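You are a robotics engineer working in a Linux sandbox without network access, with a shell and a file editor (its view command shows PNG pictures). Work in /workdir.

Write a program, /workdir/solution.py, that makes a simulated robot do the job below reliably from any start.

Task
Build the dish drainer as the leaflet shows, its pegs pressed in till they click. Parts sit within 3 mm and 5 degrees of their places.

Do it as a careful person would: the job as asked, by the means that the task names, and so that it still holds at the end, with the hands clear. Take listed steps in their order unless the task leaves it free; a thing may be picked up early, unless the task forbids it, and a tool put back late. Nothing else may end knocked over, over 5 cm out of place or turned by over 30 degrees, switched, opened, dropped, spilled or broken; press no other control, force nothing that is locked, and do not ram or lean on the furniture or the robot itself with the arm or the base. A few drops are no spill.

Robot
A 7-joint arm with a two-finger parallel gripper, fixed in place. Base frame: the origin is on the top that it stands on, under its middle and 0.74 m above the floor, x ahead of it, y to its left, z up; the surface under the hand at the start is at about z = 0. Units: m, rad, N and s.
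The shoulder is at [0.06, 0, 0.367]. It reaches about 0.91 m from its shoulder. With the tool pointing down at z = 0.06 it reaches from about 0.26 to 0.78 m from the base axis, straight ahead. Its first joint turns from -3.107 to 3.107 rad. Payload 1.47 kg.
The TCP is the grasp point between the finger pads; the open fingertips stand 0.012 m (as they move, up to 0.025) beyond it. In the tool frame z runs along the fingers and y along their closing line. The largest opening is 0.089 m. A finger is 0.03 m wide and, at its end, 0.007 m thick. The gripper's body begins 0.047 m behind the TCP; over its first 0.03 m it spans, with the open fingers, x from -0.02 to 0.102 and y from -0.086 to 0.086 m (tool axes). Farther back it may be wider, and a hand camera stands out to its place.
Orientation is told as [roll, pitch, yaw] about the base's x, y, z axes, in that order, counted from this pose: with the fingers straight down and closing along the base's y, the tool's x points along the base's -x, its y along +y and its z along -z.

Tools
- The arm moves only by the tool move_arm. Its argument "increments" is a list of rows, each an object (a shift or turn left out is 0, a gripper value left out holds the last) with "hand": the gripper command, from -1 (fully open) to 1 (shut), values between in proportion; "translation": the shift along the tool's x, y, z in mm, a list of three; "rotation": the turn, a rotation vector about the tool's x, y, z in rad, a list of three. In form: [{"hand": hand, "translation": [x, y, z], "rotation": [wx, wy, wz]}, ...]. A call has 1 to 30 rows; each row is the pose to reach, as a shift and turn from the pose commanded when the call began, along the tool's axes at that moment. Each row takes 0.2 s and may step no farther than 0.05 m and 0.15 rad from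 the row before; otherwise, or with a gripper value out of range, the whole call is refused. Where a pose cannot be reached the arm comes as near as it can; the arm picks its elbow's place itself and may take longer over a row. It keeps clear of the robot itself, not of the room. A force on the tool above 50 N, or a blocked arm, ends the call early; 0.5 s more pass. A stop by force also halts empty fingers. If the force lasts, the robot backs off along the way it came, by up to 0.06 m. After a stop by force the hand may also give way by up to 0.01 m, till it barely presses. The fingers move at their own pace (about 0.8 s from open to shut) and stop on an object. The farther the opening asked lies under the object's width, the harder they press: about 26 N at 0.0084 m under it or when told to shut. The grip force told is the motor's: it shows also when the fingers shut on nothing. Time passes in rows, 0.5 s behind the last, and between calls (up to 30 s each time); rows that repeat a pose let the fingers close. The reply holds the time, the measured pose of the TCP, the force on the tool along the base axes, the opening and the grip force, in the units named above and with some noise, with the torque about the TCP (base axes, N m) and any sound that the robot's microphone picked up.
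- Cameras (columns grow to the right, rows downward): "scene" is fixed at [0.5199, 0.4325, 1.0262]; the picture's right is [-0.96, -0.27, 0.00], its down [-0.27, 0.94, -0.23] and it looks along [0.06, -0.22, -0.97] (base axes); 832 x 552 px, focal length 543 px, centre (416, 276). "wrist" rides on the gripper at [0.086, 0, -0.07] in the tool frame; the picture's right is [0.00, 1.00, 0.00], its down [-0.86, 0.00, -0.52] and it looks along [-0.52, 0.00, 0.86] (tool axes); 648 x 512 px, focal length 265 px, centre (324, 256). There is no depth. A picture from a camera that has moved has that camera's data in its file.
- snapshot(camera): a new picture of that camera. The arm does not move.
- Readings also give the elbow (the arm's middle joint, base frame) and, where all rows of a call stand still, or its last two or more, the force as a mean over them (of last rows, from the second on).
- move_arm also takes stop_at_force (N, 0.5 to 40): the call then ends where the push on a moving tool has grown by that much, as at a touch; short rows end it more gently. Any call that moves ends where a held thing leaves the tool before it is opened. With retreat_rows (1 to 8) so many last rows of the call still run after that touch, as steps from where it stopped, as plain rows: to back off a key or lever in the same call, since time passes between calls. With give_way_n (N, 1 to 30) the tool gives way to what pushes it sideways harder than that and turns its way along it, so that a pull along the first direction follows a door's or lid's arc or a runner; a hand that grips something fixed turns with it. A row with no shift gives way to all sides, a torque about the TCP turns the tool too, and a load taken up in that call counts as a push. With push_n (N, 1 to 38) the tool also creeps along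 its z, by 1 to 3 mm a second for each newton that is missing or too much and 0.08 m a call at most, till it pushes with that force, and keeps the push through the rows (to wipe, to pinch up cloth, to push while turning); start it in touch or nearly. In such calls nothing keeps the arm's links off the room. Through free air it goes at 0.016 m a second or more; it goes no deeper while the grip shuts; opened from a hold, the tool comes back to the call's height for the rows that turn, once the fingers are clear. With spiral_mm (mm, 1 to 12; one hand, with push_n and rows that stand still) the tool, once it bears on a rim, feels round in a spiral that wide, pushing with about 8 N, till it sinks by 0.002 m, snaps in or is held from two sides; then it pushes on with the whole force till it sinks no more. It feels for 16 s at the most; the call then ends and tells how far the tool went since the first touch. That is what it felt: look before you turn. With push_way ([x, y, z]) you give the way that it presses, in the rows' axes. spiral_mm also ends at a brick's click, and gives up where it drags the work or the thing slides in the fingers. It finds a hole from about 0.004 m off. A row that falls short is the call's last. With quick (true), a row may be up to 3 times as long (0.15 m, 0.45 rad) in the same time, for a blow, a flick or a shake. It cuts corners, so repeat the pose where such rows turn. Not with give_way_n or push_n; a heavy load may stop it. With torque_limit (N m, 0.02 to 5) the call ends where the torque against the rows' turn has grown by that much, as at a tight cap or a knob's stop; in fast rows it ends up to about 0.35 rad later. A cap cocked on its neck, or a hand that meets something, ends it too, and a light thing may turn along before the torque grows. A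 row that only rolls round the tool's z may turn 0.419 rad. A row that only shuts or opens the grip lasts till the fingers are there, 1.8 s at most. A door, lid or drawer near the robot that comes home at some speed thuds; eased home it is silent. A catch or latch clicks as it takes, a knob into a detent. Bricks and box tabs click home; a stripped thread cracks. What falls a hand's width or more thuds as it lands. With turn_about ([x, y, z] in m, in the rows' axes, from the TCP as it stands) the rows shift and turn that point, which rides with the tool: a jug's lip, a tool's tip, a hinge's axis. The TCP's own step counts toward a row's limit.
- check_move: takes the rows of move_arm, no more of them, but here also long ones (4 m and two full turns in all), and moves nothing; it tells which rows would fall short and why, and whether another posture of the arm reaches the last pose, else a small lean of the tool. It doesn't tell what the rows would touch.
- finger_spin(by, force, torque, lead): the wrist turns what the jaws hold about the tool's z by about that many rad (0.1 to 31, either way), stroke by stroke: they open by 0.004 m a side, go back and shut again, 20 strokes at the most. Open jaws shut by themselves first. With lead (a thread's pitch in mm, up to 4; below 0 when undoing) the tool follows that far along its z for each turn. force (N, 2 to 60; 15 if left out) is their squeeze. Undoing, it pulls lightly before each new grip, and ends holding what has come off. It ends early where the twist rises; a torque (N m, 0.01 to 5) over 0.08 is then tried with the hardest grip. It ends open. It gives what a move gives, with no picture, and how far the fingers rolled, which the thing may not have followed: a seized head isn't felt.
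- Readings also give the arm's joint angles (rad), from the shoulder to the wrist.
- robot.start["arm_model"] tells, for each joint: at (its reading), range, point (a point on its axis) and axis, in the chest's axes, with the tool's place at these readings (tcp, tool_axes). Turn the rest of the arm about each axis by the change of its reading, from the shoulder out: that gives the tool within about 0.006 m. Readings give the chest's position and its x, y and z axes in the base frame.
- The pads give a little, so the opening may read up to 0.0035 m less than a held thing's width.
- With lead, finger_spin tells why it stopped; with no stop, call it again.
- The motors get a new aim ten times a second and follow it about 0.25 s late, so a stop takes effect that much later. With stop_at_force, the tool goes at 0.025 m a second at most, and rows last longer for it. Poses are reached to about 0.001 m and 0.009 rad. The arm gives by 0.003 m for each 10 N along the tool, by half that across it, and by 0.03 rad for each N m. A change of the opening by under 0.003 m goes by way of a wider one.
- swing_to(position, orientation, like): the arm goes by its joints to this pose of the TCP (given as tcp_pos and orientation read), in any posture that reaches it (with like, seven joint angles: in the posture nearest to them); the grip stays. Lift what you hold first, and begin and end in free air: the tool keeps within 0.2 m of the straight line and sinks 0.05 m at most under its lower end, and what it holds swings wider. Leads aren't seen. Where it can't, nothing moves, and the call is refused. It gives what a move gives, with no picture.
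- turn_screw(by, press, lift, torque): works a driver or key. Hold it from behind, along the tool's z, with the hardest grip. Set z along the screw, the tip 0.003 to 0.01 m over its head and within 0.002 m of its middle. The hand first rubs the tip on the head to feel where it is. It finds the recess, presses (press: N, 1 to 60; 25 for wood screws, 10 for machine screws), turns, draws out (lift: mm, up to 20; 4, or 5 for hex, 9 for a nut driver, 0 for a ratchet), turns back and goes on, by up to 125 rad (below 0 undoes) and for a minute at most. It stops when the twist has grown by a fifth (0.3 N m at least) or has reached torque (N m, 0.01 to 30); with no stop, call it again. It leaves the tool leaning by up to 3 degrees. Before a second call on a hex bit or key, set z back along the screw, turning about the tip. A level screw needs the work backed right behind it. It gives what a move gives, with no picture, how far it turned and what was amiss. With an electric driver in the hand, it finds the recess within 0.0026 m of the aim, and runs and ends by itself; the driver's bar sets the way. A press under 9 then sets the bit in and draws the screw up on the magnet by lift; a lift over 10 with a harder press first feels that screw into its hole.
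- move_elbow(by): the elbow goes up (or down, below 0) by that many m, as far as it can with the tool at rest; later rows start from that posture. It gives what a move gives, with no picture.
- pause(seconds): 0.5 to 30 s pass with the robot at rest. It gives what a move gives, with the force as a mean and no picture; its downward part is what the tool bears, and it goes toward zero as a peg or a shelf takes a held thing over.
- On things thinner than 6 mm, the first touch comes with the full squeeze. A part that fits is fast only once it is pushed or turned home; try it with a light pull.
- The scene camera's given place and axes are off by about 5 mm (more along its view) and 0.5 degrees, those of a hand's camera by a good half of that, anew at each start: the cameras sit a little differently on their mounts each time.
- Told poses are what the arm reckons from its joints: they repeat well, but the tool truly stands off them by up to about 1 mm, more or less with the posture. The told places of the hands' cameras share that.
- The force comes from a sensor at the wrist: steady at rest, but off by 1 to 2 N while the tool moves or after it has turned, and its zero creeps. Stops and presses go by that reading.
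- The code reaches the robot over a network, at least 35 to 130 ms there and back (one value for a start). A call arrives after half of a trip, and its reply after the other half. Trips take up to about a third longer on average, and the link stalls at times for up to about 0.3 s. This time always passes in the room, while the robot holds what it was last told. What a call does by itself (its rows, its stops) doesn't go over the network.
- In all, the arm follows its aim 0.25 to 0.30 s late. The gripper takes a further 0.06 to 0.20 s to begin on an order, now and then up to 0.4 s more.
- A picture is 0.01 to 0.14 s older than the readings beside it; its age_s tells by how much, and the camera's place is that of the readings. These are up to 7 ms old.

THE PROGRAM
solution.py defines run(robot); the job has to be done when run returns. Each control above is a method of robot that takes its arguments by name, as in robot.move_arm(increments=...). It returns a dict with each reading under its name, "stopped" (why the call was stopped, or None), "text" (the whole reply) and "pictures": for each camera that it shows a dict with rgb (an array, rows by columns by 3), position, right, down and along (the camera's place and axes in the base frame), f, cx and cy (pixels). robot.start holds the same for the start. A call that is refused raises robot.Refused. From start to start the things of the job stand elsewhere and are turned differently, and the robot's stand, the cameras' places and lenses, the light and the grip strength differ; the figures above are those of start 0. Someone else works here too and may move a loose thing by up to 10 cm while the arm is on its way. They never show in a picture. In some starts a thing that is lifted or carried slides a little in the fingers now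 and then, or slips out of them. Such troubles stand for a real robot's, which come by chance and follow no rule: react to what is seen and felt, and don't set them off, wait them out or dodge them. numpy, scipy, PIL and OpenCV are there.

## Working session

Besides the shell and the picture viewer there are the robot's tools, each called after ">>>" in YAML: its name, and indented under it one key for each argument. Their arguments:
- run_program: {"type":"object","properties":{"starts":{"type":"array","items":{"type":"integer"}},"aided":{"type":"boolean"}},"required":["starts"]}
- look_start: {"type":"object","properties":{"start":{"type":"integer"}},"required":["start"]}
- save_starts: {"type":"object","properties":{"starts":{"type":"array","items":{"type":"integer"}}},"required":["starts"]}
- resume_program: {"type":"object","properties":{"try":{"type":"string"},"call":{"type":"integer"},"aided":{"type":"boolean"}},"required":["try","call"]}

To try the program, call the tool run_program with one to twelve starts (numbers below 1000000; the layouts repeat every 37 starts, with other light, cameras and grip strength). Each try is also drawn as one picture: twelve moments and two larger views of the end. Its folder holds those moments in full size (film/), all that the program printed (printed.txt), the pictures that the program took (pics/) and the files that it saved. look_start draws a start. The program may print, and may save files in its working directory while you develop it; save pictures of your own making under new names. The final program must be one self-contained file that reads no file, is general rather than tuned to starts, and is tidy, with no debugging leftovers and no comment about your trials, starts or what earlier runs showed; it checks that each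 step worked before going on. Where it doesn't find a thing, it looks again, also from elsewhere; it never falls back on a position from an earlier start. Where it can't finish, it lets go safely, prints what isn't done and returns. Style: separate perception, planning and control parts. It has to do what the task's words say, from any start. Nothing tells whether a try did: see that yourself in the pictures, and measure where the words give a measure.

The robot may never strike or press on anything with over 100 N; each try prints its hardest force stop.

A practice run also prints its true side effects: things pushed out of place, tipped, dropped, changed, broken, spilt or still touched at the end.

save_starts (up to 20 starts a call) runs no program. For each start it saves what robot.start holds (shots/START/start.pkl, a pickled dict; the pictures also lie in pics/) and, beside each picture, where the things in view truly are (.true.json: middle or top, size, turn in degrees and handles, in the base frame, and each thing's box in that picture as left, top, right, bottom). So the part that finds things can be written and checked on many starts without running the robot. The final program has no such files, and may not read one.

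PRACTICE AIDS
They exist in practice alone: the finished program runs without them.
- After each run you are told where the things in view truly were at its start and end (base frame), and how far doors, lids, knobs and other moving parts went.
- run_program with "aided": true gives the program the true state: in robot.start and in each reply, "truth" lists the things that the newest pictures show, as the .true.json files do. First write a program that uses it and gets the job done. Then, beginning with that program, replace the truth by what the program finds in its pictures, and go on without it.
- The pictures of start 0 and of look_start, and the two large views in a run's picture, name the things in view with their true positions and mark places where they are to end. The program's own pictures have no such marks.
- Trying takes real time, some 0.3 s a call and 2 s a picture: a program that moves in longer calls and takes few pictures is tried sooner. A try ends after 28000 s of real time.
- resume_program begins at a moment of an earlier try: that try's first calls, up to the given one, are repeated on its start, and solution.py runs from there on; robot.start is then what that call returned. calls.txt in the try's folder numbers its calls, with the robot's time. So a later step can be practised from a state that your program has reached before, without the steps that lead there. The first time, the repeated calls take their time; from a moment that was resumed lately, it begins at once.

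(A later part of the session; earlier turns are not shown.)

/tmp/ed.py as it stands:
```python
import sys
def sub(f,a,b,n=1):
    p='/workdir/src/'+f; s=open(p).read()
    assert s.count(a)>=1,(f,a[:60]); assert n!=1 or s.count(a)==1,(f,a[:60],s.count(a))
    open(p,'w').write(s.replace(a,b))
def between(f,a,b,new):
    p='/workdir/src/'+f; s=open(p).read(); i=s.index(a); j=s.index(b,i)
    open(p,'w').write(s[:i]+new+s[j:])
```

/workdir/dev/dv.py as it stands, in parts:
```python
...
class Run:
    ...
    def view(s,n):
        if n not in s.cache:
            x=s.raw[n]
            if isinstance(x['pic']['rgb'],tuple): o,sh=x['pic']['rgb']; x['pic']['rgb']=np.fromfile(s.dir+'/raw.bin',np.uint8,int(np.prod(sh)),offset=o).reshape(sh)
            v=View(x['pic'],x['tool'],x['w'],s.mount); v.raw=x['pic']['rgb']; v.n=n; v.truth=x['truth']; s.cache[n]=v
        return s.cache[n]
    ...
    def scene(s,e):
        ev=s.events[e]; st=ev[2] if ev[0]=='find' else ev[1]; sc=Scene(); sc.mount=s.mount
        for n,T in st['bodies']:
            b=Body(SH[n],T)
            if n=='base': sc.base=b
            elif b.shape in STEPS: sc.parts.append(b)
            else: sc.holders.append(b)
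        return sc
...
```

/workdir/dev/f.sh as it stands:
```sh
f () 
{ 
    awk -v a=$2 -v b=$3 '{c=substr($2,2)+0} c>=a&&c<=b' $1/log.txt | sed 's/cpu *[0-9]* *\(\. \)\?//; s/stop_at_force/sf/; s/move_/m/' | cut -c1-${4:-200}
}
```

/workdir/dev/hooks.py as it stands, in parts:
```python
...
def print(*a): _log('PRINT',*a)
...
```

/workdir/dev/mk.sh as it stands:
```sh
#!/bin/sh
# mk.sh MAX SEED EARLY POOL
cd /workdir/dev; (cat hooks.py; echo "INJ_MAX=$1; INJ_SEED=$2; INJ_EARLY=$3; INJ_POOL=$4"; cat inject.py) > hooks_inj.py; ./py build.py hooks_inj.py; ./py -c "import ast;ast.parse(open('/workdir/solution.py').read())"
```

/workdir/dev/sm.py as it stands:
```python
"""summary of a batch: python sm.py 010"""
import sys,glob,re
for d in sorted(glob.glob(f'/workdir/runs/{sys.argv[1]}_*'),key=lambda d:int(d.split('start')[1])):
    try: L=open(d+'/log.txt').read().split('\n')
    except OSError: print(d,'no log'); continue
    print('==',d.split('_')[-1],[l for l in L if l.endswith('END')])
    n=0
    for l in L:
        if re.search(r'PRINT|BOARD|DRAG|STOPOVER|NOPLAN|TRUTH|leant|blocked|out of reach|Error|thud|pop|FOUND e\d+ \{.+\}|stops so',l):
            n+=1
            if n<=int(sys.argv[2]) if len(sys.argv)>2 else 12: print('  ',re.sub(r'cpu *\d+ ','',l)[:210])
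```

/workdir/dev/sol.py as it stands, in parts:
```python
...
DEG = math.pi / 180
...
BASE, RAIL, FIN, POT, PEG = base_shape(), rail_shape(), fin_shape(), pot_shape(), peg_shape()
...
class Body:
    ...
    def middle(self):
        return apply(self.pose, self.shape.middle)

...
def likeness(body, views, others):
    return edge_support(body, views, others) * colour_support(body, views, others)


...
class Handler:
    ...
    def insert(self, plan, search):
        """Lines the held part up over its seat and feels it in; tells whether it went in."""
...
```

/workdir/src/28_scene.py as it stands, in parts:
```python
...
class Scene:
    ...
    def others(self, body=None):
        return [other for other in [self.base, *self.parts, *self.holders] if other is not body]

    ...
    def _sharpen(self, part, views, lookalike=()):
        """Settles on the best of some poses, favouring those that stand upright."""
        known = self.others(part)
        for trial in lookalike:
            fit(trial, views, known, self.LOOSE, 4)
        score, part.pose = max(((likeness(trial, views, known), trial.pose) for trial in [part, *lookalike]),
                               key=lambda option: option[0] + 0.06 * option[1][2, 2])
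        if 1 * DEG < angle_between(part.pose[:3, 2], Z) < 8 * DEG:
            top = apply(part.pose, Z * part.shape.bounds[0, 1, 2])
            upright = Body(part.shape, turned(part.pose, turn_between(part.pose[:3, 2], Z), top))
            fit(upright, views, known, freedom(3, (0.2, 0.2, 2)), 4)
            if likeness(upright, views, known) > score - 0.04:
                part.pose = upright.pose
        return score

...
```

```bash
cd /workdir/runs; . ../dev/f.sh; grep -H -A2 "left the tool" 014*/log.txt | sed 's/cpu *[0-9]* *\(\. \)\?//; s/stop_at_force/sf/; s/move_/m/; s/.log.txt//' | cut -c1-190; f 014_start48 0 25 150 | grep -E "fin|FOUND|CALIB"; f 014_start48 134 140 200; grep -H HELD 014*/log.txt | awk '{gsub(/[][,]/,""); print}' | python3 -c "
import sys,re
for l in sys.stdin:
    m=re.search(r'(start\d+).* c(\d+) .*HELD e(\d+) (\w+) (\S+) d (\S+) (\S+) (\S+) err (\S+) (\S+) (\S+) tilt (\S+)',l)
    if not m: print(l.strip()[:150]); continue
    d=[float(m[i]) for i in (6,7,8)]; e=[float(m[i]) for i in (9,10,11)]
    if max(map(abs,d))>3.5 or max(map(abs,e))>3.2 or float(m[5])<0.4: print(m[1],'c'+m[2],'e'+m[3],m[4],m[5],'d',d,'err',e,m[12])
"; grep -c "INSERT False" 014*/log.txt | tr '\n' ' '; grep -c spiral 014*/log.txt | tr '\n' ' '
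```

```text
 31.7 c25 CALIB True [529.4, 30.3, 22.5] [0.0, 0.0, -0.0] mount [-1.4, -1.9, -1.7] [-0.1, 0.1, 0.0]
 31.7 c25 FOUND e0 {}
 31.7 c25 fin 0.78 [733.0, 45.0, 48.0] err [-0.5, 0.0, -0.3] tilt 0.0/0
 31.7 c25 fin 0.83 [767.0, 45.0, 48.0] err [-0.6, -0.0, -0.3] tilt 0.1/0
 31.7 c25 fin 0.80 [802.0, 45.0, 48.0] err [-0.5, 0.0, -0.4] tilt 0.4/0
 31.7 c25 fin 0.84 [836.0, 45.0, 46.0] err [-0.3, 0.4, -2.0] tilt 0.0/0
 31.7 c25 fin 0.70 [879.0, 49.0, 46.0] err [8.8, 3.7, -1.8] tilt 13.1/0
195.0 c134 REFIT e35 refitted base 0.68 d [-0.6, -0.2, -0.4] [0.0, 0.0, 0.0] err [-0.8, -0.3, -1.7] tilt 0.0/0
195.0 c134 REFIT e36 check_seated fin 0.78 d [0.3, -0.6, -0.7] [0.3, -0.2, -0.1] err [-0.5, -0.9, -1.5] tilt 0.4/0
195.0 c134 PLAN e37 fin [879.0, 48.0, 46.0] hold [0.0, 0.0, 73.0] depth 21 cant -12 open 22 pick (270, [-1.0, -25.0]) place (270, [0.0, 0.0]) 
197.8 c135 m 1  [0.6545, -0.0016, 0.161] F [-0.1, 0.3, 0.1] w 0.0221 0.1 q3 -0.017 lag [-0.1, -0.2, 0.2]
199.3 c136 swing 0  [0.8503, 0.0502, 0.1614] F [0.0, -0.1, -0.1] w 0.0221 0.0 q3 -0.033 lag [0.6, 0.4, 0.6]
200.9 c137 m 1  [0.85, 0.0499, 0.1229] F [0.0, 0.4, 0.0] w 0.0221 0.1 q3 -0.031 lag [0.3, 0.1, 1.3]
202.4 c138 m 1  [0.8501, 0.05, 0.1217] F [-0.2, 0.5, -0.4] w 0.0221 0.1 q3 -0.031 lag [0.4, 0.2, 0.1]
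202.4 c139 REFIT e38 check_before_taking fin 0.40 d [1.5, -8.5, -1.3] [1.1, 1.0, 0.3] err [10.1, -5.4, -3.1] tilt 12.0/0
202.4 c139 PRINT Looking again: the fin is not where it was.
203.8 c140 m 1  [0.8502, 0.05, 0.1218] F [0.1, 0.6, -0.1] w 0.032 0.0 q3 -0.031 lag [0.5, 0.2, 0.2]
start22 c74 e17 fin 0.60 d [-0.0, -0.5, -12.5] err [0.6, -0.6, 0.6] 0.2/0
start22 c94 e23 fin 0.73 d [-0.1, -0.4, -12.6] err [0.4, -0.9, 0.8] 0.3/0
start3 c163 e45 pot 0.78 d [0.5, -0.4, -5.9] err [0.1, -0.2, -0.2] 2.1/1
start42 c69 e15 fin 0.64 d [-0.4, -0.0, -5.1] err [0.1, -0.0, -0.4] 0.3/0
start42 c199 e57 peg 0.72 d [-0.3, -0.3, -1.2] err [-1.5, 0.3, -3.5] 0.9/0
start47 c126 e33 fin 0.62 d [-0.4, -0.2, -6.0] err [-0.3, 1.3, 1.1] 0.6/1
start6 c87 e21 fin 0.55 d [-0.0, -0.2, -0.1] err [0.5, -0.2, 7.3] 0.2/0
start8 c107 e27 fin 0.61 d [-0.5, 0.2, -4.6] err [-0.6, 0.0, 0.2] 0.2/0
start8 c126 e33 fin 0.69 d [-0.3, -0.1, -10.0] err [-0.8, 0.1, 1.2] 0.2/1
014_start22/log.txt:1 014_start3/log.txt:0 014_start42/log.txt:0 014_start47/log.txt:0 014_start48/log.txt:0 014_start51/log.txt:0 014_start6/log.txt:0 014_start8/log.txt:0 014_start22/log.txt:0 014_start3/log.txt:0 014_start42/log.txt:0 014_start47/log.txt:0 014_start48/log.txt:0 014_start51/log.txt:0 014_start6/log.txt:0 014_start8/log.txt:0 
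```

```bash
cd /workdir && cat > /tmp/e3.py <<'E'
import sys; sys.path.insert(0,'/tmp')
from ed import *
sub('28_scene.py','Z) < 8 * DEG:','Z) < 25 * DEG:')
E
python3 /tmp/e3.py; cat > /tmp/t2.py <<'E'
import sys; sys.path.insert(0,'/workdir/dev')
from dv import *
R=Run('014_start48'); sc=R.scene(0); V=[R.view(n) for n in R.events[0][1]]
f=max((p for p in sc.parts if p.shape is FIN),key=lambda p:p.middle[0]); print(f.middle,sc._sharpen(f,V),f.middle,likeness(f,V,sc.others(f)))
E
dev/py /tmp/t2.py; dev/mk.sh 2 1 0.4 "[('fin',5)]"
```

```text
[0.8788 0.0487 0.0462] 0.6992650762845671 [0.8701 0.0456 0.0452] 0.846874581746107
```

>>> run_program:
  starts: [0,1,4,5,9,10,12,13]
  aided: true

```text
start 0: the program ran to its end; ended at 499 s after 340 calls; force stops 0; side effects: none; picture: runs/015_start0/film.png
truly, at the start (base frame, m): slotted rail middle [0.33, 0.13, 0.022], turned -90.0 degrees; slotted rail middle [0.272, 0.13, 0.022], turned -90.0 degrees; plate fin middle [0.87, 0.145, 0.048], turned -180.0 degrees; plate fin middle [0.836, 0.145, 0.048], turned -180.0 degrees; plate fin middle [0.802, 0.145, 0.048], turned -180.0 degrees; plate fin middle [0.768, 0.145, 0.048], turned -180.0 degrees; plate fin middle [0.734, 0.145, 0.048], turned -180.0 degrees; cutlery pot middle [0.198, 0.105, 0.056], turned -180.0 degrees; cup peg middle [0.43, 0.282, 0.054], turned -180.0 degrees; cup peg middle [0.372, 0.282, 0.054], turned -180.0 degrees; cup peg middle [0.314, 0.282, 0.054], turned -180.0 degrees; cup peg middle [0.256, 0.282, 0.054], turned -180.0 degrees; cup peg middle [0.198, 0.282, 0.054], turned -180.0 degrees; drainer base middle [0.53, 0.13, 0.024], turned -180.0 degrees; grey work board middle [0.53, 0.165, 0.016],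 turned -180.0 degrees; dish drainer leaflet middle [0.487, -0.188, 0.133], turned 167.0 degrees
truly, at the end (base frame, m): slotted rail middle [0.57, 0.058, 0.037], turned 180.0 degrees; slotted rail middle [0.57, 0.139, 0.037], turned 0.0 degrees; plate fin middle [0.638, 0.099, 0.066], turned 180.0 degrees; plate fin middle [0.604, 0.099, 0.066], turned 180.0 degrees; plate fin middle [0.57, 0.099, 0.066], turned 180.0 degrees; plate fin middle [0.536, 0.098, 0.066], turned 180.0 degrees; plate fin middle [0.502, 0.099, 0.066], turned 180.0 degrees; cutlery pot middle [0.419, 0.089, 0.071], turned -180.0 degrees; cup peg middle [0.646, 0.204, 0.07], turned 165.0 degrees; cup peg middle [0.588, 0.204, 0.069], turned 150.0 degrees; cup peg middle [0.531, 0.204, 0.069], turned 166.0 degrees; cup peg middle [0.472, 0.204, 0.069], turned 151.0 degrees; cup peg middle [0.415, 0.204, 0.069], turned 151.0 degrees; drainer base middle [0.53, 0.13, 0.024], turned -180.0 degrees; grey work board middle [0.53, 0.165, 0.016], turned -180.0 degrees; dish drainer leaflet middle [0.487, -0.188, 0.133], turned 167.0 degrees

start 1: the program ran to its end; ended at 510 s after 357 calls; force stops 0; side effects: none; picture: runs/015_start1/film.png
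truly, at the start (base frame, m): slotted rail middle [0.33, 0.08, 0.022], turned -90.0 degrees; slotted rail middle [0.272, 0.08, 0.022], turned -90.0 degrees; plate fin middle [0.87, 0.095, 0.048], turned -180.0 degrees; plate fin middle [0.836, 0.095, 0.048], turned -180.0 degrees; plate fin middle [0.802, 0.095, 0.048], turned -180.0 degrees; plate fin middle [0.768, 0.095, 0.048], turned -180.0 degrees; plate fin middle [0.734, 0.095, 0.048], turned -180.0 degrees; cutlery pot middle [0.198, 0.055, 0.056], turned -180.0 degrees; cup peg middle [0.43, 0.232, 0.054], turned -180.0 degrees; cup peg middle [0.372, 0.232, 0.054], turned -180.0 degrees; cup peg middle [0.314, 0.232, 0.054], turned -180.0 degrees; cup peg middle [0.256, 0.232, 0.054], turned -180.0 degrees; cup peg middle [0.198, 0.232, 0.054], turned -180.0 degrees
truly, at the end (base frame, m): slotted rail middle [0.57, 0.008, 0.037], turned -180.0 degrees; slotted rail middle [0.57, 0.089, 0.037], turned 0.0 degrees; plate fin middle [0.638, 0.049, 0.066], turned -180.0 degrees; plate fin middle [0.604, 0.049, 0.066], turned -180.0 degrees; plate fin middle [0.57, 0.049, 0.066], turned -180.0 degrees; plate fin middle [0.536, 0.048, 0.066], turned 180.0 degrees; plate fin middle [0.502, 0.049, 0.066], turned -180.0 degrees; cutlery pot middle [0.421, 0.04, 0.071], turned 120.0 degrees; cup peg middle [0.646, 0.154, 0.069], turned 164.0 degrees; cup peg middle [0.588, 0.154, 0.069], turned 164.0 degrees; cup peg middle [0.531, 0.154, 0.069], turned 150.0 degrees; cup peg middle [0.473, 0.154, 0.069], turned 150.0 degrees; cup peg middle [0.415, 0.154, 0.069], turned 152.0 degrees; drainer base middle [0.53, 0.08, 0.024], turned -180.0 degrees; grey work board middle [0.53, 0.115, 0.016], turned -180.0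 degrees; dish drainer leaflet middle [0.418, -0.243, 0.133], turned -177.0 degrees

start 4: the program ran to its end; ended at 568 s after 334 calls; force stops 0; side effects: none; picture: runs/015_start4/film.png
truly, at the start (base frame, m): slotted rail middle [0.33, 0.03, 0.022], turned -90.0 degrees; slotted rail middle [0.272, 0.03, 0.022], turned -90.0 degrees; plate fin middle [0.87, 0.045, 0.048], turned -180.0 degrees; plate fin middle [0.836, 0.045, 0.048], turned -180.0 degrees; plate fin middle [0.802, 0.045, 0.048], turned -180.0 degrees; plate fin middle [0.768, 0.045, 0.048], turned -180.0 degrees; plate fin middle [0.734, 0.045, 0.048], turned -180.0 degrees; cutlery pot middle [0.198, 0.005, 0.056], turned -180.0 degrees; cup peg middle [0.43, 0.182, 0.054], turned -180.0 degrees; cup peg middle [0.372, 0.182, 0.054], turned -180.0 degrees; cup peg middle [0.314, 0.182, 0.054], turned -180.0 degrees; cup peg middle [0.256, 0.182, 0.054], turned -180.0 degrees; cup peg middle [0.198, 0.182, 0.054], turned -180.0 degrees; grey work board middle [0.53, 0.065, 0.016], turned -180.0 degrees; drainer base middle [0.53, 0.03, 0.024], turned -180.0 degrees
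truly, at the end (base frame, m): slotted rail middle [0.57, -0.042, 0.037], turned 180.0 degrees; slotted rail middle [0.57, 0.038, 0.037], turned 0.0 degrees; plate fin middle [0.604, -0.001, 0.066], turned 180.0 degrees; plate fin middle [0.57, -0.001, 0.066], turned 180.0 degrees; plate fin middle [0.536, -0.001, 0.066], turned 180.0 degrees; plate fin middle [0.502, -0.001, 0.066], turned 180.0 degrees; plate fin middle [0.69, 0.047, 0.029], turned -180.0 degrees; cutlery pot middle [0.198, 0.005, 0.056], turned -180.0 degrees; cup peg middle [0.43, 0.182, 0.054], turned -180.0 degrees; cup peg middle [0.372, 0.182, 0.054], turned -180.0 degrees; cup peg middle [0.314, 0.182, 0.054], turned -180.0 degrees; cup peg middle [0.256, 0.182, 0.054], turned -180.0 degrees; cup peg middle [0.198, 0.182, 0.054], turned -180.0 degrees; drainer base middle [0.53, 0.03, 0.024], turned -180.0 degrees; grey work board middle [0.53, 0.065, 0.016], turned -180.0 degrees; dish drainer leaflet middle [0.454, -0.208, 0.133], turned -179.0 degrees

start 5: the program ran to its end; ended at 786 s after 479 calls; force stops 0; side effects: none; picture: runs/015_start5/film.png
truly, at the start (base frame, m): slotted rail middle [0.33, 0.03, 0.022], turned -90.0 degrees; slotted rail middle [0.272, 0.03, 0.022], turned -90.0 degrees; plate fin middle [0.87, 0.045, 0.048], turned -180.0 degrees; plate fin middle [0.836, 0.045, 0.048], turned -180.0 degrees; plate fin middle [0.802, 0.045, 0.048], turned -180.0 degrees; plate fin middle [0.768, 0.045, 0.048], turned -180.0 degrees; plate fin middle [0.734, 0.045, 0.048], turned -180.0 degrees; cutlery pot middle [0.198, 0.005, 0.056], turned -180.0 degrees; cup peg middle [0.43, 0.182, 0.054], turned -180.0 degrees; cup peg middle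 [0.372, 0.182, 0.054], turned -180.0 degrees; cup peg middle [0.314, 0.182, 0.054], turned -180.0 degrees; cup peg middle [0.256, 0.182, 0.054], turned -180.0 degrees; cup peg middle [0.198, 0.182, 0.054], turned -180.0 degrees; dish drainer leaflet middle [0.528, -0.273, 0.133], turned 179.0 degrees; drainer base middle [0.53, 0.03, 0.024], turned -180.0 degrees; grey work board middle [0.53, 0.065, 0.016], turned -180.0 degrees
truly, at the end (base frame, m): slotted rail middle [0.57, -0.042, 0.037], turned -180.0 degrees; slotted rail middle [0.57, 0.039, 0.037], turned 0.0 degrees; plate fin middle [0.931, 0.051, 0.008], turned -180.0 degrees; plate fin middle [0.604, -0.001, 0.066], turned -180.0 degrees; plate fin middle [0.57, -0.001, 0.066], turned -180.0 degrees; plate fin middle [0.536, -0.001, 0.066], turned -180.0 degrees; plate fin middle [0.502, -0.002, 0.066], turned -180.0 degrees; cutlery pot middle [0.198, 0.005, 0.056], turned -180.0 degrees; cup peg middle [0.43, 0.182, 0.054], turned -180.0 degrees; cup peg middle [0.372, 0.182, 0.054], turned -180.0 degrees; cup peg middle [0.314, 0.182, 0.054], turned -180.0 degrees; cup peg middle [0.256, 0.182, 0.054], turned -180.0 degrees; cup peg middle [0.198, 0.182, 0.054], turned -180.0 degrees; drainer base middle [0.53, 0.03, 0.024], turned -180.0 degrees; grey work board middle [0.53, 0.065, 0.016], turned -180.0 degrees; dish drainer leaflet middle [0.528, -0.273, 0.133], turned 179.0 degrees

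start 9: the program ran to its end; ended at 606 s after 400 calls; force stops 0; side effects: none; picture: runs/015_start9/film.png
truly, at the start (base frame, m): slotted rail middle [0.33, 0.03, 0.022], turned -90.0 degrees; slotted rail middle [0.272, 0.03, 0.022], turned -90.0 degrees; plate fin middle [0.87, 0.045, 0.048], turned -180.0 degrees; plate fin middle [0.836, 0.045, 0.048], turned -180.0 degrees; plate fin middle [0.802, 0.045, 0.048], turned -180.0 degrees; plate fin middle [0.768, 0.045, 0.048], turned -180.0 degrees; plate fin middle [0.734, 0.045, 0.048], turned -180.0 degrees; cutlery pot middle [0.198, 0.005, 0.056], turned -180.0 degrees; cup peg middle [0.43, 0.182, 0.054], turned -180.0 degrees; cup peg middle [0.372, 0.182, 0.054], turned -180.0 degrees; cup peg middle [0.314, 0.182, 0.054], turned -180.0 degrees; cup peg middle [0.256, 0.182, 0.054], turned -180.0 degrees; cup peg middle [0.198, 0.182, 0.054], turned -180.0 degrees; dish drainer leaflet middle [0.537, -0.278, 0.133], turned -165.0 degrees; drainer base middle [0.53, 0.03, 0.024], turned -180.0 degrees; grey work board middle [0.53, 0.065, 0.016], turned -180.0 degrees
truly, at the end (base frame, m): slotted rail middle [0.57, -0.042, 0.037], turned -180.0 degrees; slotted rail middle [0.57, 0.038, 0.037], turned 0.0 degrees; plate fin middle [0.638, -0.002, 0.066], turned -180.0 degrees; plate fin middle [0.604, -0.002, 0.066], turned -180.0 degrees; plate fin middle [0.57, -0.001, 0.066], turned -180.0 degrees; plate fin middle [0.536, -0.001, 0.066], turned -180.0 degrees; plate fin middle [0.502, -0.001, 0.066], turned -180.0 degrees; cutlery pot middle [0.421, -0.01, 0.071], turned 135.0 degrees; cup peg middle [0.647, 0.104, 0.07], turned 165.0 degrees; cup peg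 middle [0.589, 0.104, 0.07], turned 165.0 degrees; cup peg middle [0.53, 0.104, 0.069], turned 164.0 degrees; cup peg middle [0.472, 0.104, 0.069], turned 150.0 degrees; cup peg middle [0.415, 0.104, 0.069], turned 150.0 degrees; drainer base middle [0.53, 0.03, 0.024], turned 180.0 degrees; grey work board middle [0.53, 0.065, 0.016], turned 180.0 degrees; dish drainer leaflet middle [0.537, -0.278, 0.133], turned -165.0 degrees

start 10: the program ran to its end; ended at 479 s after 332 calls; force stops 0; side effects: none; picture: runs/015_start10/film.png
truly, at the start (base frame, m): slotted rail middle [0.33, 0.03, 0.022], turned -90.0 degrees; slotted rail middle [0.272, 0.03, 0.022], turned -90.0 degrees; plate fin middle [0.87, 0.045, 0.048], turned -180.0 degrees; plate fin middle [0.836, 0.045, 0.048], turned -180.0 degrees; plate fin middle [0.802, 0.045, 0.048], turned -180.0 degrees; plate fin middle [0.768, 0.045, 0.048], turned -180.0 degrees; plate fin middle [0.734, 0.045, 0.048], turned -180.0 degrees; cutlery pot middle [0.198, 0.005, 0.056], turned -180.0 degrees; cup peg middle [0.43, 0.182, 0.054], turned -180.0 degrees; cup peg middle [0.372, 0.182, 0.054], turned -180.0 degrees; cup peg middle [0.314, 0.182, 0.054], turned -180.0 degrees; cup peg middle [0.256, 0.182, 0.054], turned -180.0 degrees; cup peg middle [0.198, 0.182, 0.054], turned -180.0 degrees; drainer base middle [0.53, 0.03, 0.024], turned -180.0 degrees; grey work board middle [0.53, 0.065, 0.016], turned -180.0 degrees
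truly, at the end (base frame, m): slotted rail middle [0.57, -0.042, 0.037], turned 180.0 degrees; slotted rail middle [0.57, 0.039, 0.037], turned 0.0 degrees; plate fin middle [0.638, -0.002, 0.066], turned -180.0 degrees; plate fin middle [0.604, -0.001, 0.066], turned 180.0 degrees; plate fin middle [0.57, -0.001, 0.066], turned 180.0 degrees; plate fin middle [0.536, -0.001, 0.066], turned 180.0 degrees; plate fin middle [0.502, -0.002, 0.066], turned 180.0 degrees; cutlery pot middle [0.421, -0.011, 0.071], turned 135.0 degrees; cup peg middle [0.646, 0.104, 0.07], turned 165.0 degrees; cup peg middle [0.588, 0.104, 0.069], turned 165.0 degrees; cup peg middle [0.531, 0.104, 0.069], turned 164.0 degrees; cup peg middle [0.473, 0.104, 0.069], turned 150.0 degrees; cup peg middle [0.415, 0.104, 0.069], turned 150.0 degrees; drainer base middle [0.53, 0.03, 0.024], turned -180.0 degrees; grey work board middle [0.53, 0.065, 0.016], turned -180.0 degrees; dish drainer leaflet middle [0.611, -0.279, 0.133], turned 167.0 degrees

start 12: the program ran to its end; ended at 516 s after 339 calls; force stops 0; side effects: none; picture: runs/015_start12/film.png
truly, at the start (base frame, m): slotted rail middle [0.33, -0.02, 0.022], turned -90.0 degrees; slotted rail middle [0.272, -0.02, 0.022], turned -90.0 degrees; plate fin middle [0.87, -0.005, 0.048], turned -180.0 degrees; plate fin middle [0.836, -0.005, 0.048], turned -180.0 degrees; plate fin middle [0.802, -0.005, 0.048], turned -180.0 degrees; plate fin middle [0.768, -0.005, 0.048], turned -180.0 degrees; plate fin middle [0.734, -0.005, 0.048], turned -180.0 degrees; cutlery pot middle [0.198, -0.045, 0.056], turned -180.0 degrees; cup peg middle [0.43, 0.132, 0.054], turned -180.0 degrees; cup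 peg middle [0.372, 0.132, 0.054], turned -180.0 degrees; cup peg middle [0.314, 0.132, 0.054], turned -180.0 degrees; cup peg middle [0.256, 0.132, 0.054], turned -180.0 degrees; cup peg middle [0.198, 0.132, 0.054], turned -180.0 degrees; grey work board middle [0.53, 0.015, 0.016], turned -180.0 degrees; drainer base middle [0.53, -0.02, 0.024], turned -180.0 degrees
truly, at the end (base frame, m): slotted rail middle [0.57, -0.092, 0.037], turned 0.0 degrees; slotted rail middle [0.57, -0.011, 0.037], turned 0.0 degrees; plate fin middle [0.638, -0.052, 0.066], turned 180.0 degrees; plate fin middle [0.604, -0.051, 0.066], turned 180.0 degrees; plate fin middle [0.57, -0.051, 0.066], turned 180.0 degrees; plate fin middle [0.536, -0.052, 0.066], turned 180.0 degrees; plate fin middle [0.502, -0.051, 0.066], turned 0.0 degrees; cutlery pot middle [0.421, -0.06, 0.071], turned 150.0 degrees; cup peg middle [0.646, 0.054, 0.069], turned 166.0 degrees; cup peg middle [0.588, 0.054, 0.069], turned 149.0 degrees; cup peg middle [0.53, 0.054, 0.069], turned 149.0 degrees; cup peg middle [0.473, 0.054, 0.069], turned 164.0 degrees; cup peg middle [0.415, 0.054, 0.069], turned 150.0 degrees; drainer base middle [0.53, -0.02, 0.024], turned 180.0 degrees; grey work board middle [0.53, 0.015, 0.016], turned -180.0 degrees; dish drainer leaflet middle [0.595, -0.306, 0.133], turned -172.0 degrees

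start 13: the program ran to its end; ended at 607 s after 410 calls; force stops 0; side effects: none; picture: runs/015_start13/film.png
truly, at the start (base frame, m): slotted rail middle [0.33, -0.02, 0.022], turned -90.0 degrees; slotted rail middle [0.272, -0.02, 0.022], turned -90.0 degrees; plate fin middle [0.87, -0.005, 0.048], turned -180.0 degrees; plate fin middle [0.836, -0.005, 0.048], turned -180.0 degrees; plate fin middle [0.802, -0.005, 0.048], turned -180.0 degrees; plate fin middle [0.768, -0.005, 0.048], turned -180.0 degrees; plate fin middle [0.734, -0.005, 0.048], turned -180.0 degrees; cutlery pot middle [0.198, -0.045, 0.056], turned -180.0 degrees; cup peg middle [0.43, 0.132, 0.054], turned -180.0 degrees; cup peg middle [0.372, 0.132, 0.054], turned -180.0 degrees; cup peg middle [0.314, 0.132, 0.054], turned -180.0 degrees; cup peg middle [0.256, 0.132, 0.054], turned -180.0 degrees; cup peg middle [0.198, 0.132, 0.054], turned -180.0 degrees; drainer base middle [0.53, -0.02, 0.024], turned -180.0 degrees; grey work board middle [0.53, 0.015, 0.016], turned -180.0 degrees; dish drainer leaflet middle [0.53, -0.305, 0.133], turned 179.0 degrees
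truly, at the end (base frame, m): slotted rail middle [0.57, -0.092, 0.037], turned 0.0 degrees; slotted rail middle [0.57, -0.011, 0.037], turned 0.0 degrees; plate fin middle [0.925, 0.001, 0.009], turned 180.0 degrees; plate fin middle [0.604, -0.052, 0.066], turned -180.0 degrees; plate fin middle [0.57, -0.051, 0.066], turned 180.0 degrees; plate fin middle [0.536, -0.052, 0.066], turned 180.0 degrees; plate fin middle [0.502, -0.052, 0.066], turned 180.0 degrees; cutlery pot middle [0.198, -0.045, 0.056], turned -180.0 degrees; cup peg middle [0.43, 0.132, 0.054], turned -180.0 degrees; cup peg middle [0.372, 0.132, 0.054], turned -180.0 degrees; cup peg middle [0.314, 0.132, 0.054], turned -180.0 degrees; cup peg middle [0.256, 0.132, 0.054], turned -180.0 degrees; cup peg middle [0.198, 0.132, 0.054], turned -180.0 degrees; drainer base middle [0.53, -0.02, 0.024], turned -180.0 degrees; grey work board middle [0.53, 0.015, 0.016], turned -180.0 degrees; dish drainer leaflet middle [0.53, -0.305, 0.133], turned 179.0 degrees
```

```bash
cd /workdir && python3 dev/sm.py 015 22
```

```text
== start0 ['499.2 c340 cpu 76 END']
   131.0 c85 PRINT Looking again: INJECTED drop of fin at row 1 [0.745, 0.14, 0.081].
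   138.8 c90 TRUTH elsewhere plate fin [0.768, 0.146, 0.048] 180.0 0
   230.5 c157 PRINT Looking again: INJECTED drop of fin at row 2 [0.798, 0.136, 0.084].
   238.0 c162 TRUTH elsewhere plate fin [0.809, 0.144, 0.035] 100.0 90
   499.2 c340 PRINT The drainer is built.
== start1 ['509.9 c357 cpu 72 END']
   138.3 c95 PRINT Looking again: INJECTED drop of fin at row 5 [0.652, 0.072, 0.106].
   145.7 c100 TRUTH elsewhere plate fin [0.685, 0.079, 0.032] 179.0 56
   252.6 c166 PRINT Looking again: INJECTED drop of fin at row 2 [0.797, 0.086, 0.087].
   259.9 c171 TRUTH elsewhere plate fin [0.814, 0.095, 0.035] 27.0 90
   509.9 c357 PRINT The drainer is built.
== start4 ['568.0 c334 cpu152 END']
   110.9 c67 PRINT Looking again: INJECTED drop of fin at row 4 [0.64, 0.027, 0.105].
   118.6 c72 TRUTH elsewhere plate fin [0.69, 0.047, 0.029] -180.0 61
   258.0 c164 PRINT Looking again: no loose fin can be taken.
   291.5 c188 PRINT Looking again: no loose fin can be taken.
   332.8 c211 PRINT Looking again: no loose fin can be taken.
   378.8 c235 PRINT Looking again: no loose fin can be taken.
   423.1 c259 PRINT Looking again: no loose fin can be taken.
   467.3 c283 PRINT Looking again: no loose fin can be taken.
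   508.6 c307 PRINT Looking again: no loose fin can be taken.
   555.9 c332 PRINT Looking again: no loose fin can be taken.
   568.0 c334 PRINT Not done, still to be seated: 1 x fin, 1 x pot, 5 x peg.
== start5 ['786.3 c479 cpu162 END']
   112.6 c68 PRINT Looking again: the fin slipped out of the fingers.
   120.6 c73 TRUTH elsewhere plate fin [0.645, 0.019, 0.054] -159.0 90
   188.2 c100 PRINT Looking again: the fingers didn't close on the fin.
   196.3 c105 TRUTH elsewhere plate fin [0.685, 0.02, 0.033] 179.0 59
   311.5 c173 PRINT Looking again: INJECTED drop of fin at row 0 [0.807, 0.045, 0.075].
   319.2 c178 TRUTH elsewhere plate fin [0.773, 0.046, 0.035] 113.0 90
   364.3 c204 PRINT Looking again: the fingers didn't close on the fin.
   422.1 c235 PRINT Looking again: the fingers didn't close on the fin.
   526.0 c307 PRINT Looking again: INJECTED drop of fin at row 0 [0.883, 0.044, 0.076].
   534.0 c312 TRUTH elsewhere plate fin [0.879, 0.057, 0.035] -176.0 90
   578.1 c338 PRINT Looking again: the fingers didn't close on the fin.
   585.5 c343 TRUTH elsewhere plate fin [0.931, 0.051, 0.008] -180.0 83
   609.1 c361 PRINT Looking again: no loose fin can be taken.
   646.8 c384 PRINT Looking again: no loose fin can be taken.
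   680.0 c407 PRINT Looking again: no loose fin can be taken.
   714.2 c431 PRINT Looking again: no loose fin can be taken.
   746.9 c454 PRINT Looking again: no loose fin can be taken.
   779.9 c477 PRINT Looking again: no loose fin can be taken.
   786.3 c479 PRINT Not done, still to be seated: 1 x fin, 1 x pot, 5 x peg.
== start9 ['605.9 c400 cpu 91 END']
   188.4 c124 PRINT Looking again: INJECTED drop of fin at row 9 [0.628, 0.002, 0.104].
   196.3 c129 TRUTH elsewhere plate fin [0.685, -0.001, 0.032] -180.0 56
   284.4 c178 PRINT Looking again: INJECTED drop of fin at row 4 [0.785, 0.025, 0.088].
   292.0 c183 TRUTH elsewhere plate fin [0.801, 0.042, 0.035] 143.0 90
   353.1 c222 PRINT Looking again: the fin doesn't look seated.
   402.0 c257 BOARD True [-34.6, -3.7, 2.1] err [-34.6, -4.4, 0.1] tilt 0.0/0
   416.0 c268 BOARD True [34.5, 3.8, -2.3] err [-0.1, -0.6, -2.2] tilt 0.0/0
   605.9 c400 PRINT The drainer is built.
== start10 ['478.5 c332 cpu 55 END']
   117.7 c73 PRINT Looking again: INJECTED drop of fin at row 12 [0.502, -0.0, 0.099].
   125.3 c78 TRUTH elsewhere plate fin [0.502, -0.002, 0.066] -180.0 0
   243.6 c164 PRINT Looking again: INJECTED drop of fin at row 2 [0.834, 0.036, 0.086].
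   251.3 c169 TRUTH elsewhere plate fin [0.853, 0.045, 0.063] 178.0 0
   478.5 c332 PRINT The drainer is built.
== start12 ['516.3 c339 cpu 83 END']
   109.4 c66 PRINT Looking again: INJECTED drop of fin at row 4 [0.641, -0.023, 0.109].
   117.0 c71 TRUTH elsewhere plate fin [0.687, 0.008, 0.041] -152.0 70
   208.2 c118 PRINT Looking again: INJECTED drop of fin at row 0 [0.768, -0.005, 0.075].
   215.7 c123 TRUTH elsewhere plate fin [0.768, -0.005, 0.048] 180.0 0
   516.3 c339 PRINT The drainer is built.
== start13 ['607.2 c410 cpu 85 END']
   158.2 c102 PRINT Looking again: INJECTED drop of fin at row 1 [0.782, -0.009, 0.081].
   166.7 c107 TRUTH elsewhere plate fin [0.776, -0.007, 0.035] 110.0 90
   210.5 c133 PRINT Looking again: the fingers didn't close on the fin.
   258.5 c166 PRINT Looking again: the fingers didn't close on the fin.
   363.2 c236 PRINT Looking again: the fin slipped out of the fingers.
   370.5 c241 TRUTH elsewhere plate fin [0.87, -0.005, 0.048] 180.0 0
   411.0 c269 PRINT Looking again: INJECTED drop of fin at row 1 [0.858, -0.01, 0.086].
   418.6 c274 TRUTH elsewhere plate fin [0.925, 0.001, 0.009] 180.0 82
   439.3 c292 PRINT Looking again: no loose fin can be taken.
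   476.0 c315 PRINT Looking again: no loose fin can be taken.
   509.9 c339 PRINT Looking again: no loose fin can be taken.
   541.2 c362 PRINT Looking again: no loose fin can be taken.
   571.1 c385 PRINT Looking again: no loose fin can be taken.
   600.9 c408 PRINT Looking again: no loose fin can be taken.
   607.2 c410 PRINT Not done, still to be seated: 1 x fin, 1 x pot, 5 x peg.
```

```bash
cd /workdir/runs; . ../dev/f.sh; g(){ f "$@" | grep -v -E "^\S+ c[0-9]+ (peg|pot|rail) 0"; }; g 015_start12 88 112 200 | grep -v " m [0-9]\| swing"; grep INSPECT 015_start12/log.txt | cut -c1-400; echo; g 015_start9 210 270 190 | grep -v "swing\| m 1 " | head -50
```

```text
140.2 c90 REFIT e15 refitted base 0.60 d [-0.1, -0.3, -0.1] [0.0, 0.0, 0.0] err [-0.4, -0.3, -1.8] tilt 0.0/0
140.2 c90 FOUND e16 {}
140.2 c90 fin 0.84 [802.0, -6.0, 47.0] err [-0.3, -0.8, -0.6] tilt 0.3/0
140.2 c90 fin 0.82 [836.0, -6.0, 48.0] err [-0.4, -0.7, -0.5] tilt 0.7/0
140.2 c90 fin 0.86 [870.0, -5.0, 47.0] err [-0.3, -0.5, -0.8] tilt 0.5/0
140.2 c90 fin 0.81 [768.0, -6.0, 47.0] err [-0.2, -0.6, -0.6] tilt 0.2/0
140.2 c90 fin 0.66 [686.0, 8.0, 41.0] err [-0.8, 0.0, -0.4] tilt 70.2/70
140.2 c90 PLAN e17 fin [686.0, 8.0, 41.0] hold [0.0, -40.0, 79.0] depth 15 cant 26 open 25 pick (278, [-3.0, -47.0]) place (90, [25.0, -0.0]) 
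164.9 c94 REFIT e18 check_before_taking fin 0.59 d [0.6, -0.4, -0.4] [0.2, 0.0, -0.1] err [-0.2, -0.4, -0.8] tilt 70.2/70
185.7 c102 HELD e19 fin 0.63 d [-0.1, 0.1, -12.5] err [0.0, -2.9, -3.4] tilt 0.4/4
185.7 c102 REFIT e20 refitted base 0.61 d [0.3, 0.1, 0.1] [0.0, 0.0, 0.0] err [-0.1, -0.1, -1.7] tilt 0.0/0
188.6 c104 INSERT True fin [0.3, -0.1, 0.4] 
192.9 c109 REFIT e21 refitted base 0.58 d [-0.3, -0.1, -0.1] [0.0, 0.0, -0.0] err [-0.4, -0.3, -1.8] tilt 0.0/0
192.9 c109 REFIT e22 check_seated fin 0.53 d [0.5, 0.6, -0.5] [-0.6, -0.4, 0.2] err [-0.9, 0.4, -1.4] tilt 0.7/0
192.9 c109 PLAN e23 fin [768.0, -6.0, 47.0] hold [0.0, 0.0, 64.0] depth 30 cant 0 open 17 pick (90, [0.0, -0.0]) place (90, [0.0, 0.0]) 
516.3 c339 cpu 83 INSPECT rail[-0.1, -0.5, 0.4]/0.6 rail[-0.0, -0.6, 0.3]/0.4 fin[-0.0, -0.2, -0.2]/0.5 fin[-0.1, -0.5, 0.3]/0.4 fin[0.2, -0.4, 0.4]/0.3 fin[0.2, -0.7, 1.0]/0.3 fin[-0.1, -1.4, 0.8]/0.2 pot[0.2, -0.3, 0.0]/0.2 peg[0.4, -0.3, -0.1]/0.4 peg[0.4, -0.3, -0.0]/0.3 peg[0.5, 0.0, -0.3]/0.3 peg[0.4, 0.3, -0.2]/0.5 peg[1.4, 0.0, -0.4]/0.1

340.3 c211 m 6 {'sf': 12} [0.7877, 0.0419, 0.1245] F [0.1, 0.1, -0.3] w 0.0061 27.1 q3 -0.108 lag [-0.2, 0.1, -0.6]
343.0 c212 m 10  [0.6376, -0.0013, 0.1466] F [-0.3, -0.3, -0.7] w 0.0061 27.7 q3 0.188 lag [-0.4, 0.5, -0.3]
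343.0 c213 HELD e47 fin 0.69 d [-0.2, 0.1, -8.0] err [-0.6, -4.3, -3.3] tilt 0.6/3
343.0 c213 REFIT e48 refitted base 0.53 d [0.0, -0.0, 0.1] [0.0, 0.0, -0.0] err [-0.0, -0.9, -1.9] tilt 0.0/0
346.3 c215 m 6 {'sf': 8} [0.6398, -0.0021, 0.1263] F [0.2, -0.3, 0.2] w 0.0061 26.6 q3 0.18 stopped in row 6: FORCE lag [1.0, -0.3, 0.0]
347.4 c216 m 2 {'sf': 13} [0.6401, -0.002, 0.126] F [-1.7, -0.4, 7.6] w 0.0061 26.9 q3 0.183 lag [1.3, -0.2, 5.1]
347.4 c216 INSERT True fin [1.6, 0.1, 4.1] 
351.0 c219 m 3  [0.6401, -0.0021, 0.1599] F [0.2, -0.1, 0.0] w 0.0179 0.0 q3 0.197 lag [-0.2, 0.0, 0.4]
353.1 c222 REFIT e49 refitted base 0.57 d [0.1, -0.0, -0.2] [0.0, 0.0, 0.1] err [0.0, -1.0, -2.1] tilt 0.0/0
353.1 c222 REFIT e50 check_seated fin 0.86 d [0.0, -0.9, 5.1] [5.3, -0.2, 0.2] err [0.1, -1.8, -1.1] tilt 5.3/6
353.1 c222 PRINT Looking again: the fin doesn't look seated.
357.1 c224 m 9 {'sf': 20} [0.6905, -0.002, 0.2201] F [-0.1, 0.1, -0.1] w 0.028 0.0 q3 0.01 lag [0.0, 0.2, 0.6]
370.3 c235 m 2  [0.5299, 0.0192, 0.2421] F [0.4, 0.1, 0.5] w 0.0888 0.0 q3 -0.044 lag [-0.1, 0.2, 0.2]
381.9 c243 m 2  [0.5499, 0.0793, 0.1929] F [-0.5, 0.0, 0.9] w 0.0888 0.0 q3 0.047 lag [-0.1, 0.3, 1.0]
386.1 c247 REFIT e51 refitted base 0.68 d [-0.0, 0.3, 0.1] [0.0, 0.0, -0.1] err [0.0, -0.7, -2.0] tilt 0.0/0
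386.1 c247 FOUND e52 {}
386.1 c247 fin 0.69 [502.0, -2.0, 65.0] err [0.5, -0.8, -0.9] tilt 0.1/0
386.1 c247 fin 0.82 [536.0, -2.0, 65.0] err [0.2, -0.6, -0.7] tilt 0.3/0
386.1 c247 fin 0.72 [570.0, -2.0, 65.0] err [0.4, -0.8, -0.7] tilt 0.2/0
386.1 c247 fin 0.65 [605.0, -3.0, 65.0] err [0.6, -0.6, -0.8] tilt 0.2/0
386.1 c247 fin 0.78 [638.0, -2.0, 70.0] err [0.5, -1.2, -0.6] tilt 5.7/6
386.1 c247 PLAN e53 fin [638.0, -2.0, 70.0] hold [0.0, 0.0, 64.0] depth 30 cant 0 open 17 pick (90, [6.0, -0.0]) place (90, [0.0, 0.0]) 
393.8 c250 m 2  [0.6384, -0.0107, 0.1517] F [0.0, 0.0, -0.1] w 0.0168 0.1 q3 0.026 lag [0.2, -0.4, 0.3]
393.8 c251 REFIT e54 check_before_taking fin 0.75 d [-0.3, 0.4, -0.1] [-0.0, 0.0, -0.1] err [0.2, -0.8, -0.7] tilt 5.7/6
395.1 c252 m 2  [0.6384, -0.0078, 0.1393] F [0.0, 0.0, 0.0] w 0.0168 0.0 q3 0.026 lag [0.4, 0.9, -0.0]
397.4 c253 m 8 {'sf': 8} [0.6374, -0.0062, 0.1037] F [-0.2, 0.0, 0.0] w 0.0168 0.0 q3 0.028 lag [-0.3, -0.2, 0.1]
400.5 c255 m 6 {'sf': 12} [0.6376, -0.0058, 0.132] F [0.1, 0.1, -0.7] w 0.0061 26.9 q3 0.023 lag [-0.1, 0.2, 0.4]
402.0 c256 m 4  [0.6386, -0.0028, 0.1325] F [0.0, 0.2, -0.5] w 0.0061 27.3 q3 -0.042 lag [0.6, -0.0, 0.8]
402.0 c257 HELD e55 fin 0.64 d [-0.3, 0.1, 2.0] err [0.4, -0.7, 0.7] tilt 0.2/0
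402.0 c257 REFIT e56 refitted base 0.24 d [0.2, -0.3, 0.1] [0.0, 0.0, -0.1] err [0.2, -1.0, -1.9] tilt 0.0/0
402.0 c257 BOARD True [-34.6, -3.7, 2.1] err [-34.6, -4.4, 0.1] tilt 0.0/0
406.8 c258 m 4  [0.6068, -0.0061, 0.135] F [5.4, 0.3, -1.2] w 0.0061 26.7 q3 -0.045 lag [3.1, -0.1, 2.5]
410.7 c262 m 8 {'sf': 8} [0.6063, -0.0061, 0.1303] F [1.1, -0.2, -0.1] w 0.0061 27.4 q3 -0.047 stopped in row 4: FORCE lag [0.0, 0.0, 0.0]
412.0 c263 m 7 {'sf': 13} [0.6094, -0.0057, 0.1302] F [-0.2, -0.1, 1.1] w 0.0061 27.4 q3 -0.047 stopped in row 4: FORCE lag [0.0, 0.0, 0.0]
412.0 c263 INSERT False fin [6.7, 0.3, 31.4] 
413.1 c264 m 2 {'sf': 20} [0.6121, -0.0056, 0.1302] F [-2.8, 0.4, 11.7] w 0.0061 26.8 q3 -0.047 lag [2.7, 0.1, 7.4]
414.3 c265 m 3  [0.6064, -0.0059, 0.1328] F [4.9, 0.4, -1.4] w 0.0061 27.2 q3 -0.049 lag [2.7, 0.1, 1.0]
416.0 c268 HELD e57 fin 0.60 d [0.2, -0.3, -0.4] err [-0.1, -0.2, -0.2] tilt 1.7/2
416.0 c268 REFIT e58 refitted base 0.20 d [-0.7, -0.1, 0.0] [0.0, 0.0, -0.0] err [-35.3, -4.4, 0.2] tilt 0.0/0
416.0 c268 BOARD True [34.5, 3.8, -2.3] err [-0.1, -0.6, -2.2] tilt 0.0/0
420.8 c269 m 4  [0.6383, -0.0027, 0.1332] F [-0.1, -0.1, -0.8] w 0.0061 27.0 q3 -0.052 lag [0.1, -0.2, 0.2]
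423.4 c270 m 8 {'sf': 8} [0.6386, -0.003, 0.0989] F [-0.4, -0.3, 0.7] w 0.0061 26.2 q3 -0.051 stopped in row 8: FORCE lag [0.4, -0.5, 0.0]
```

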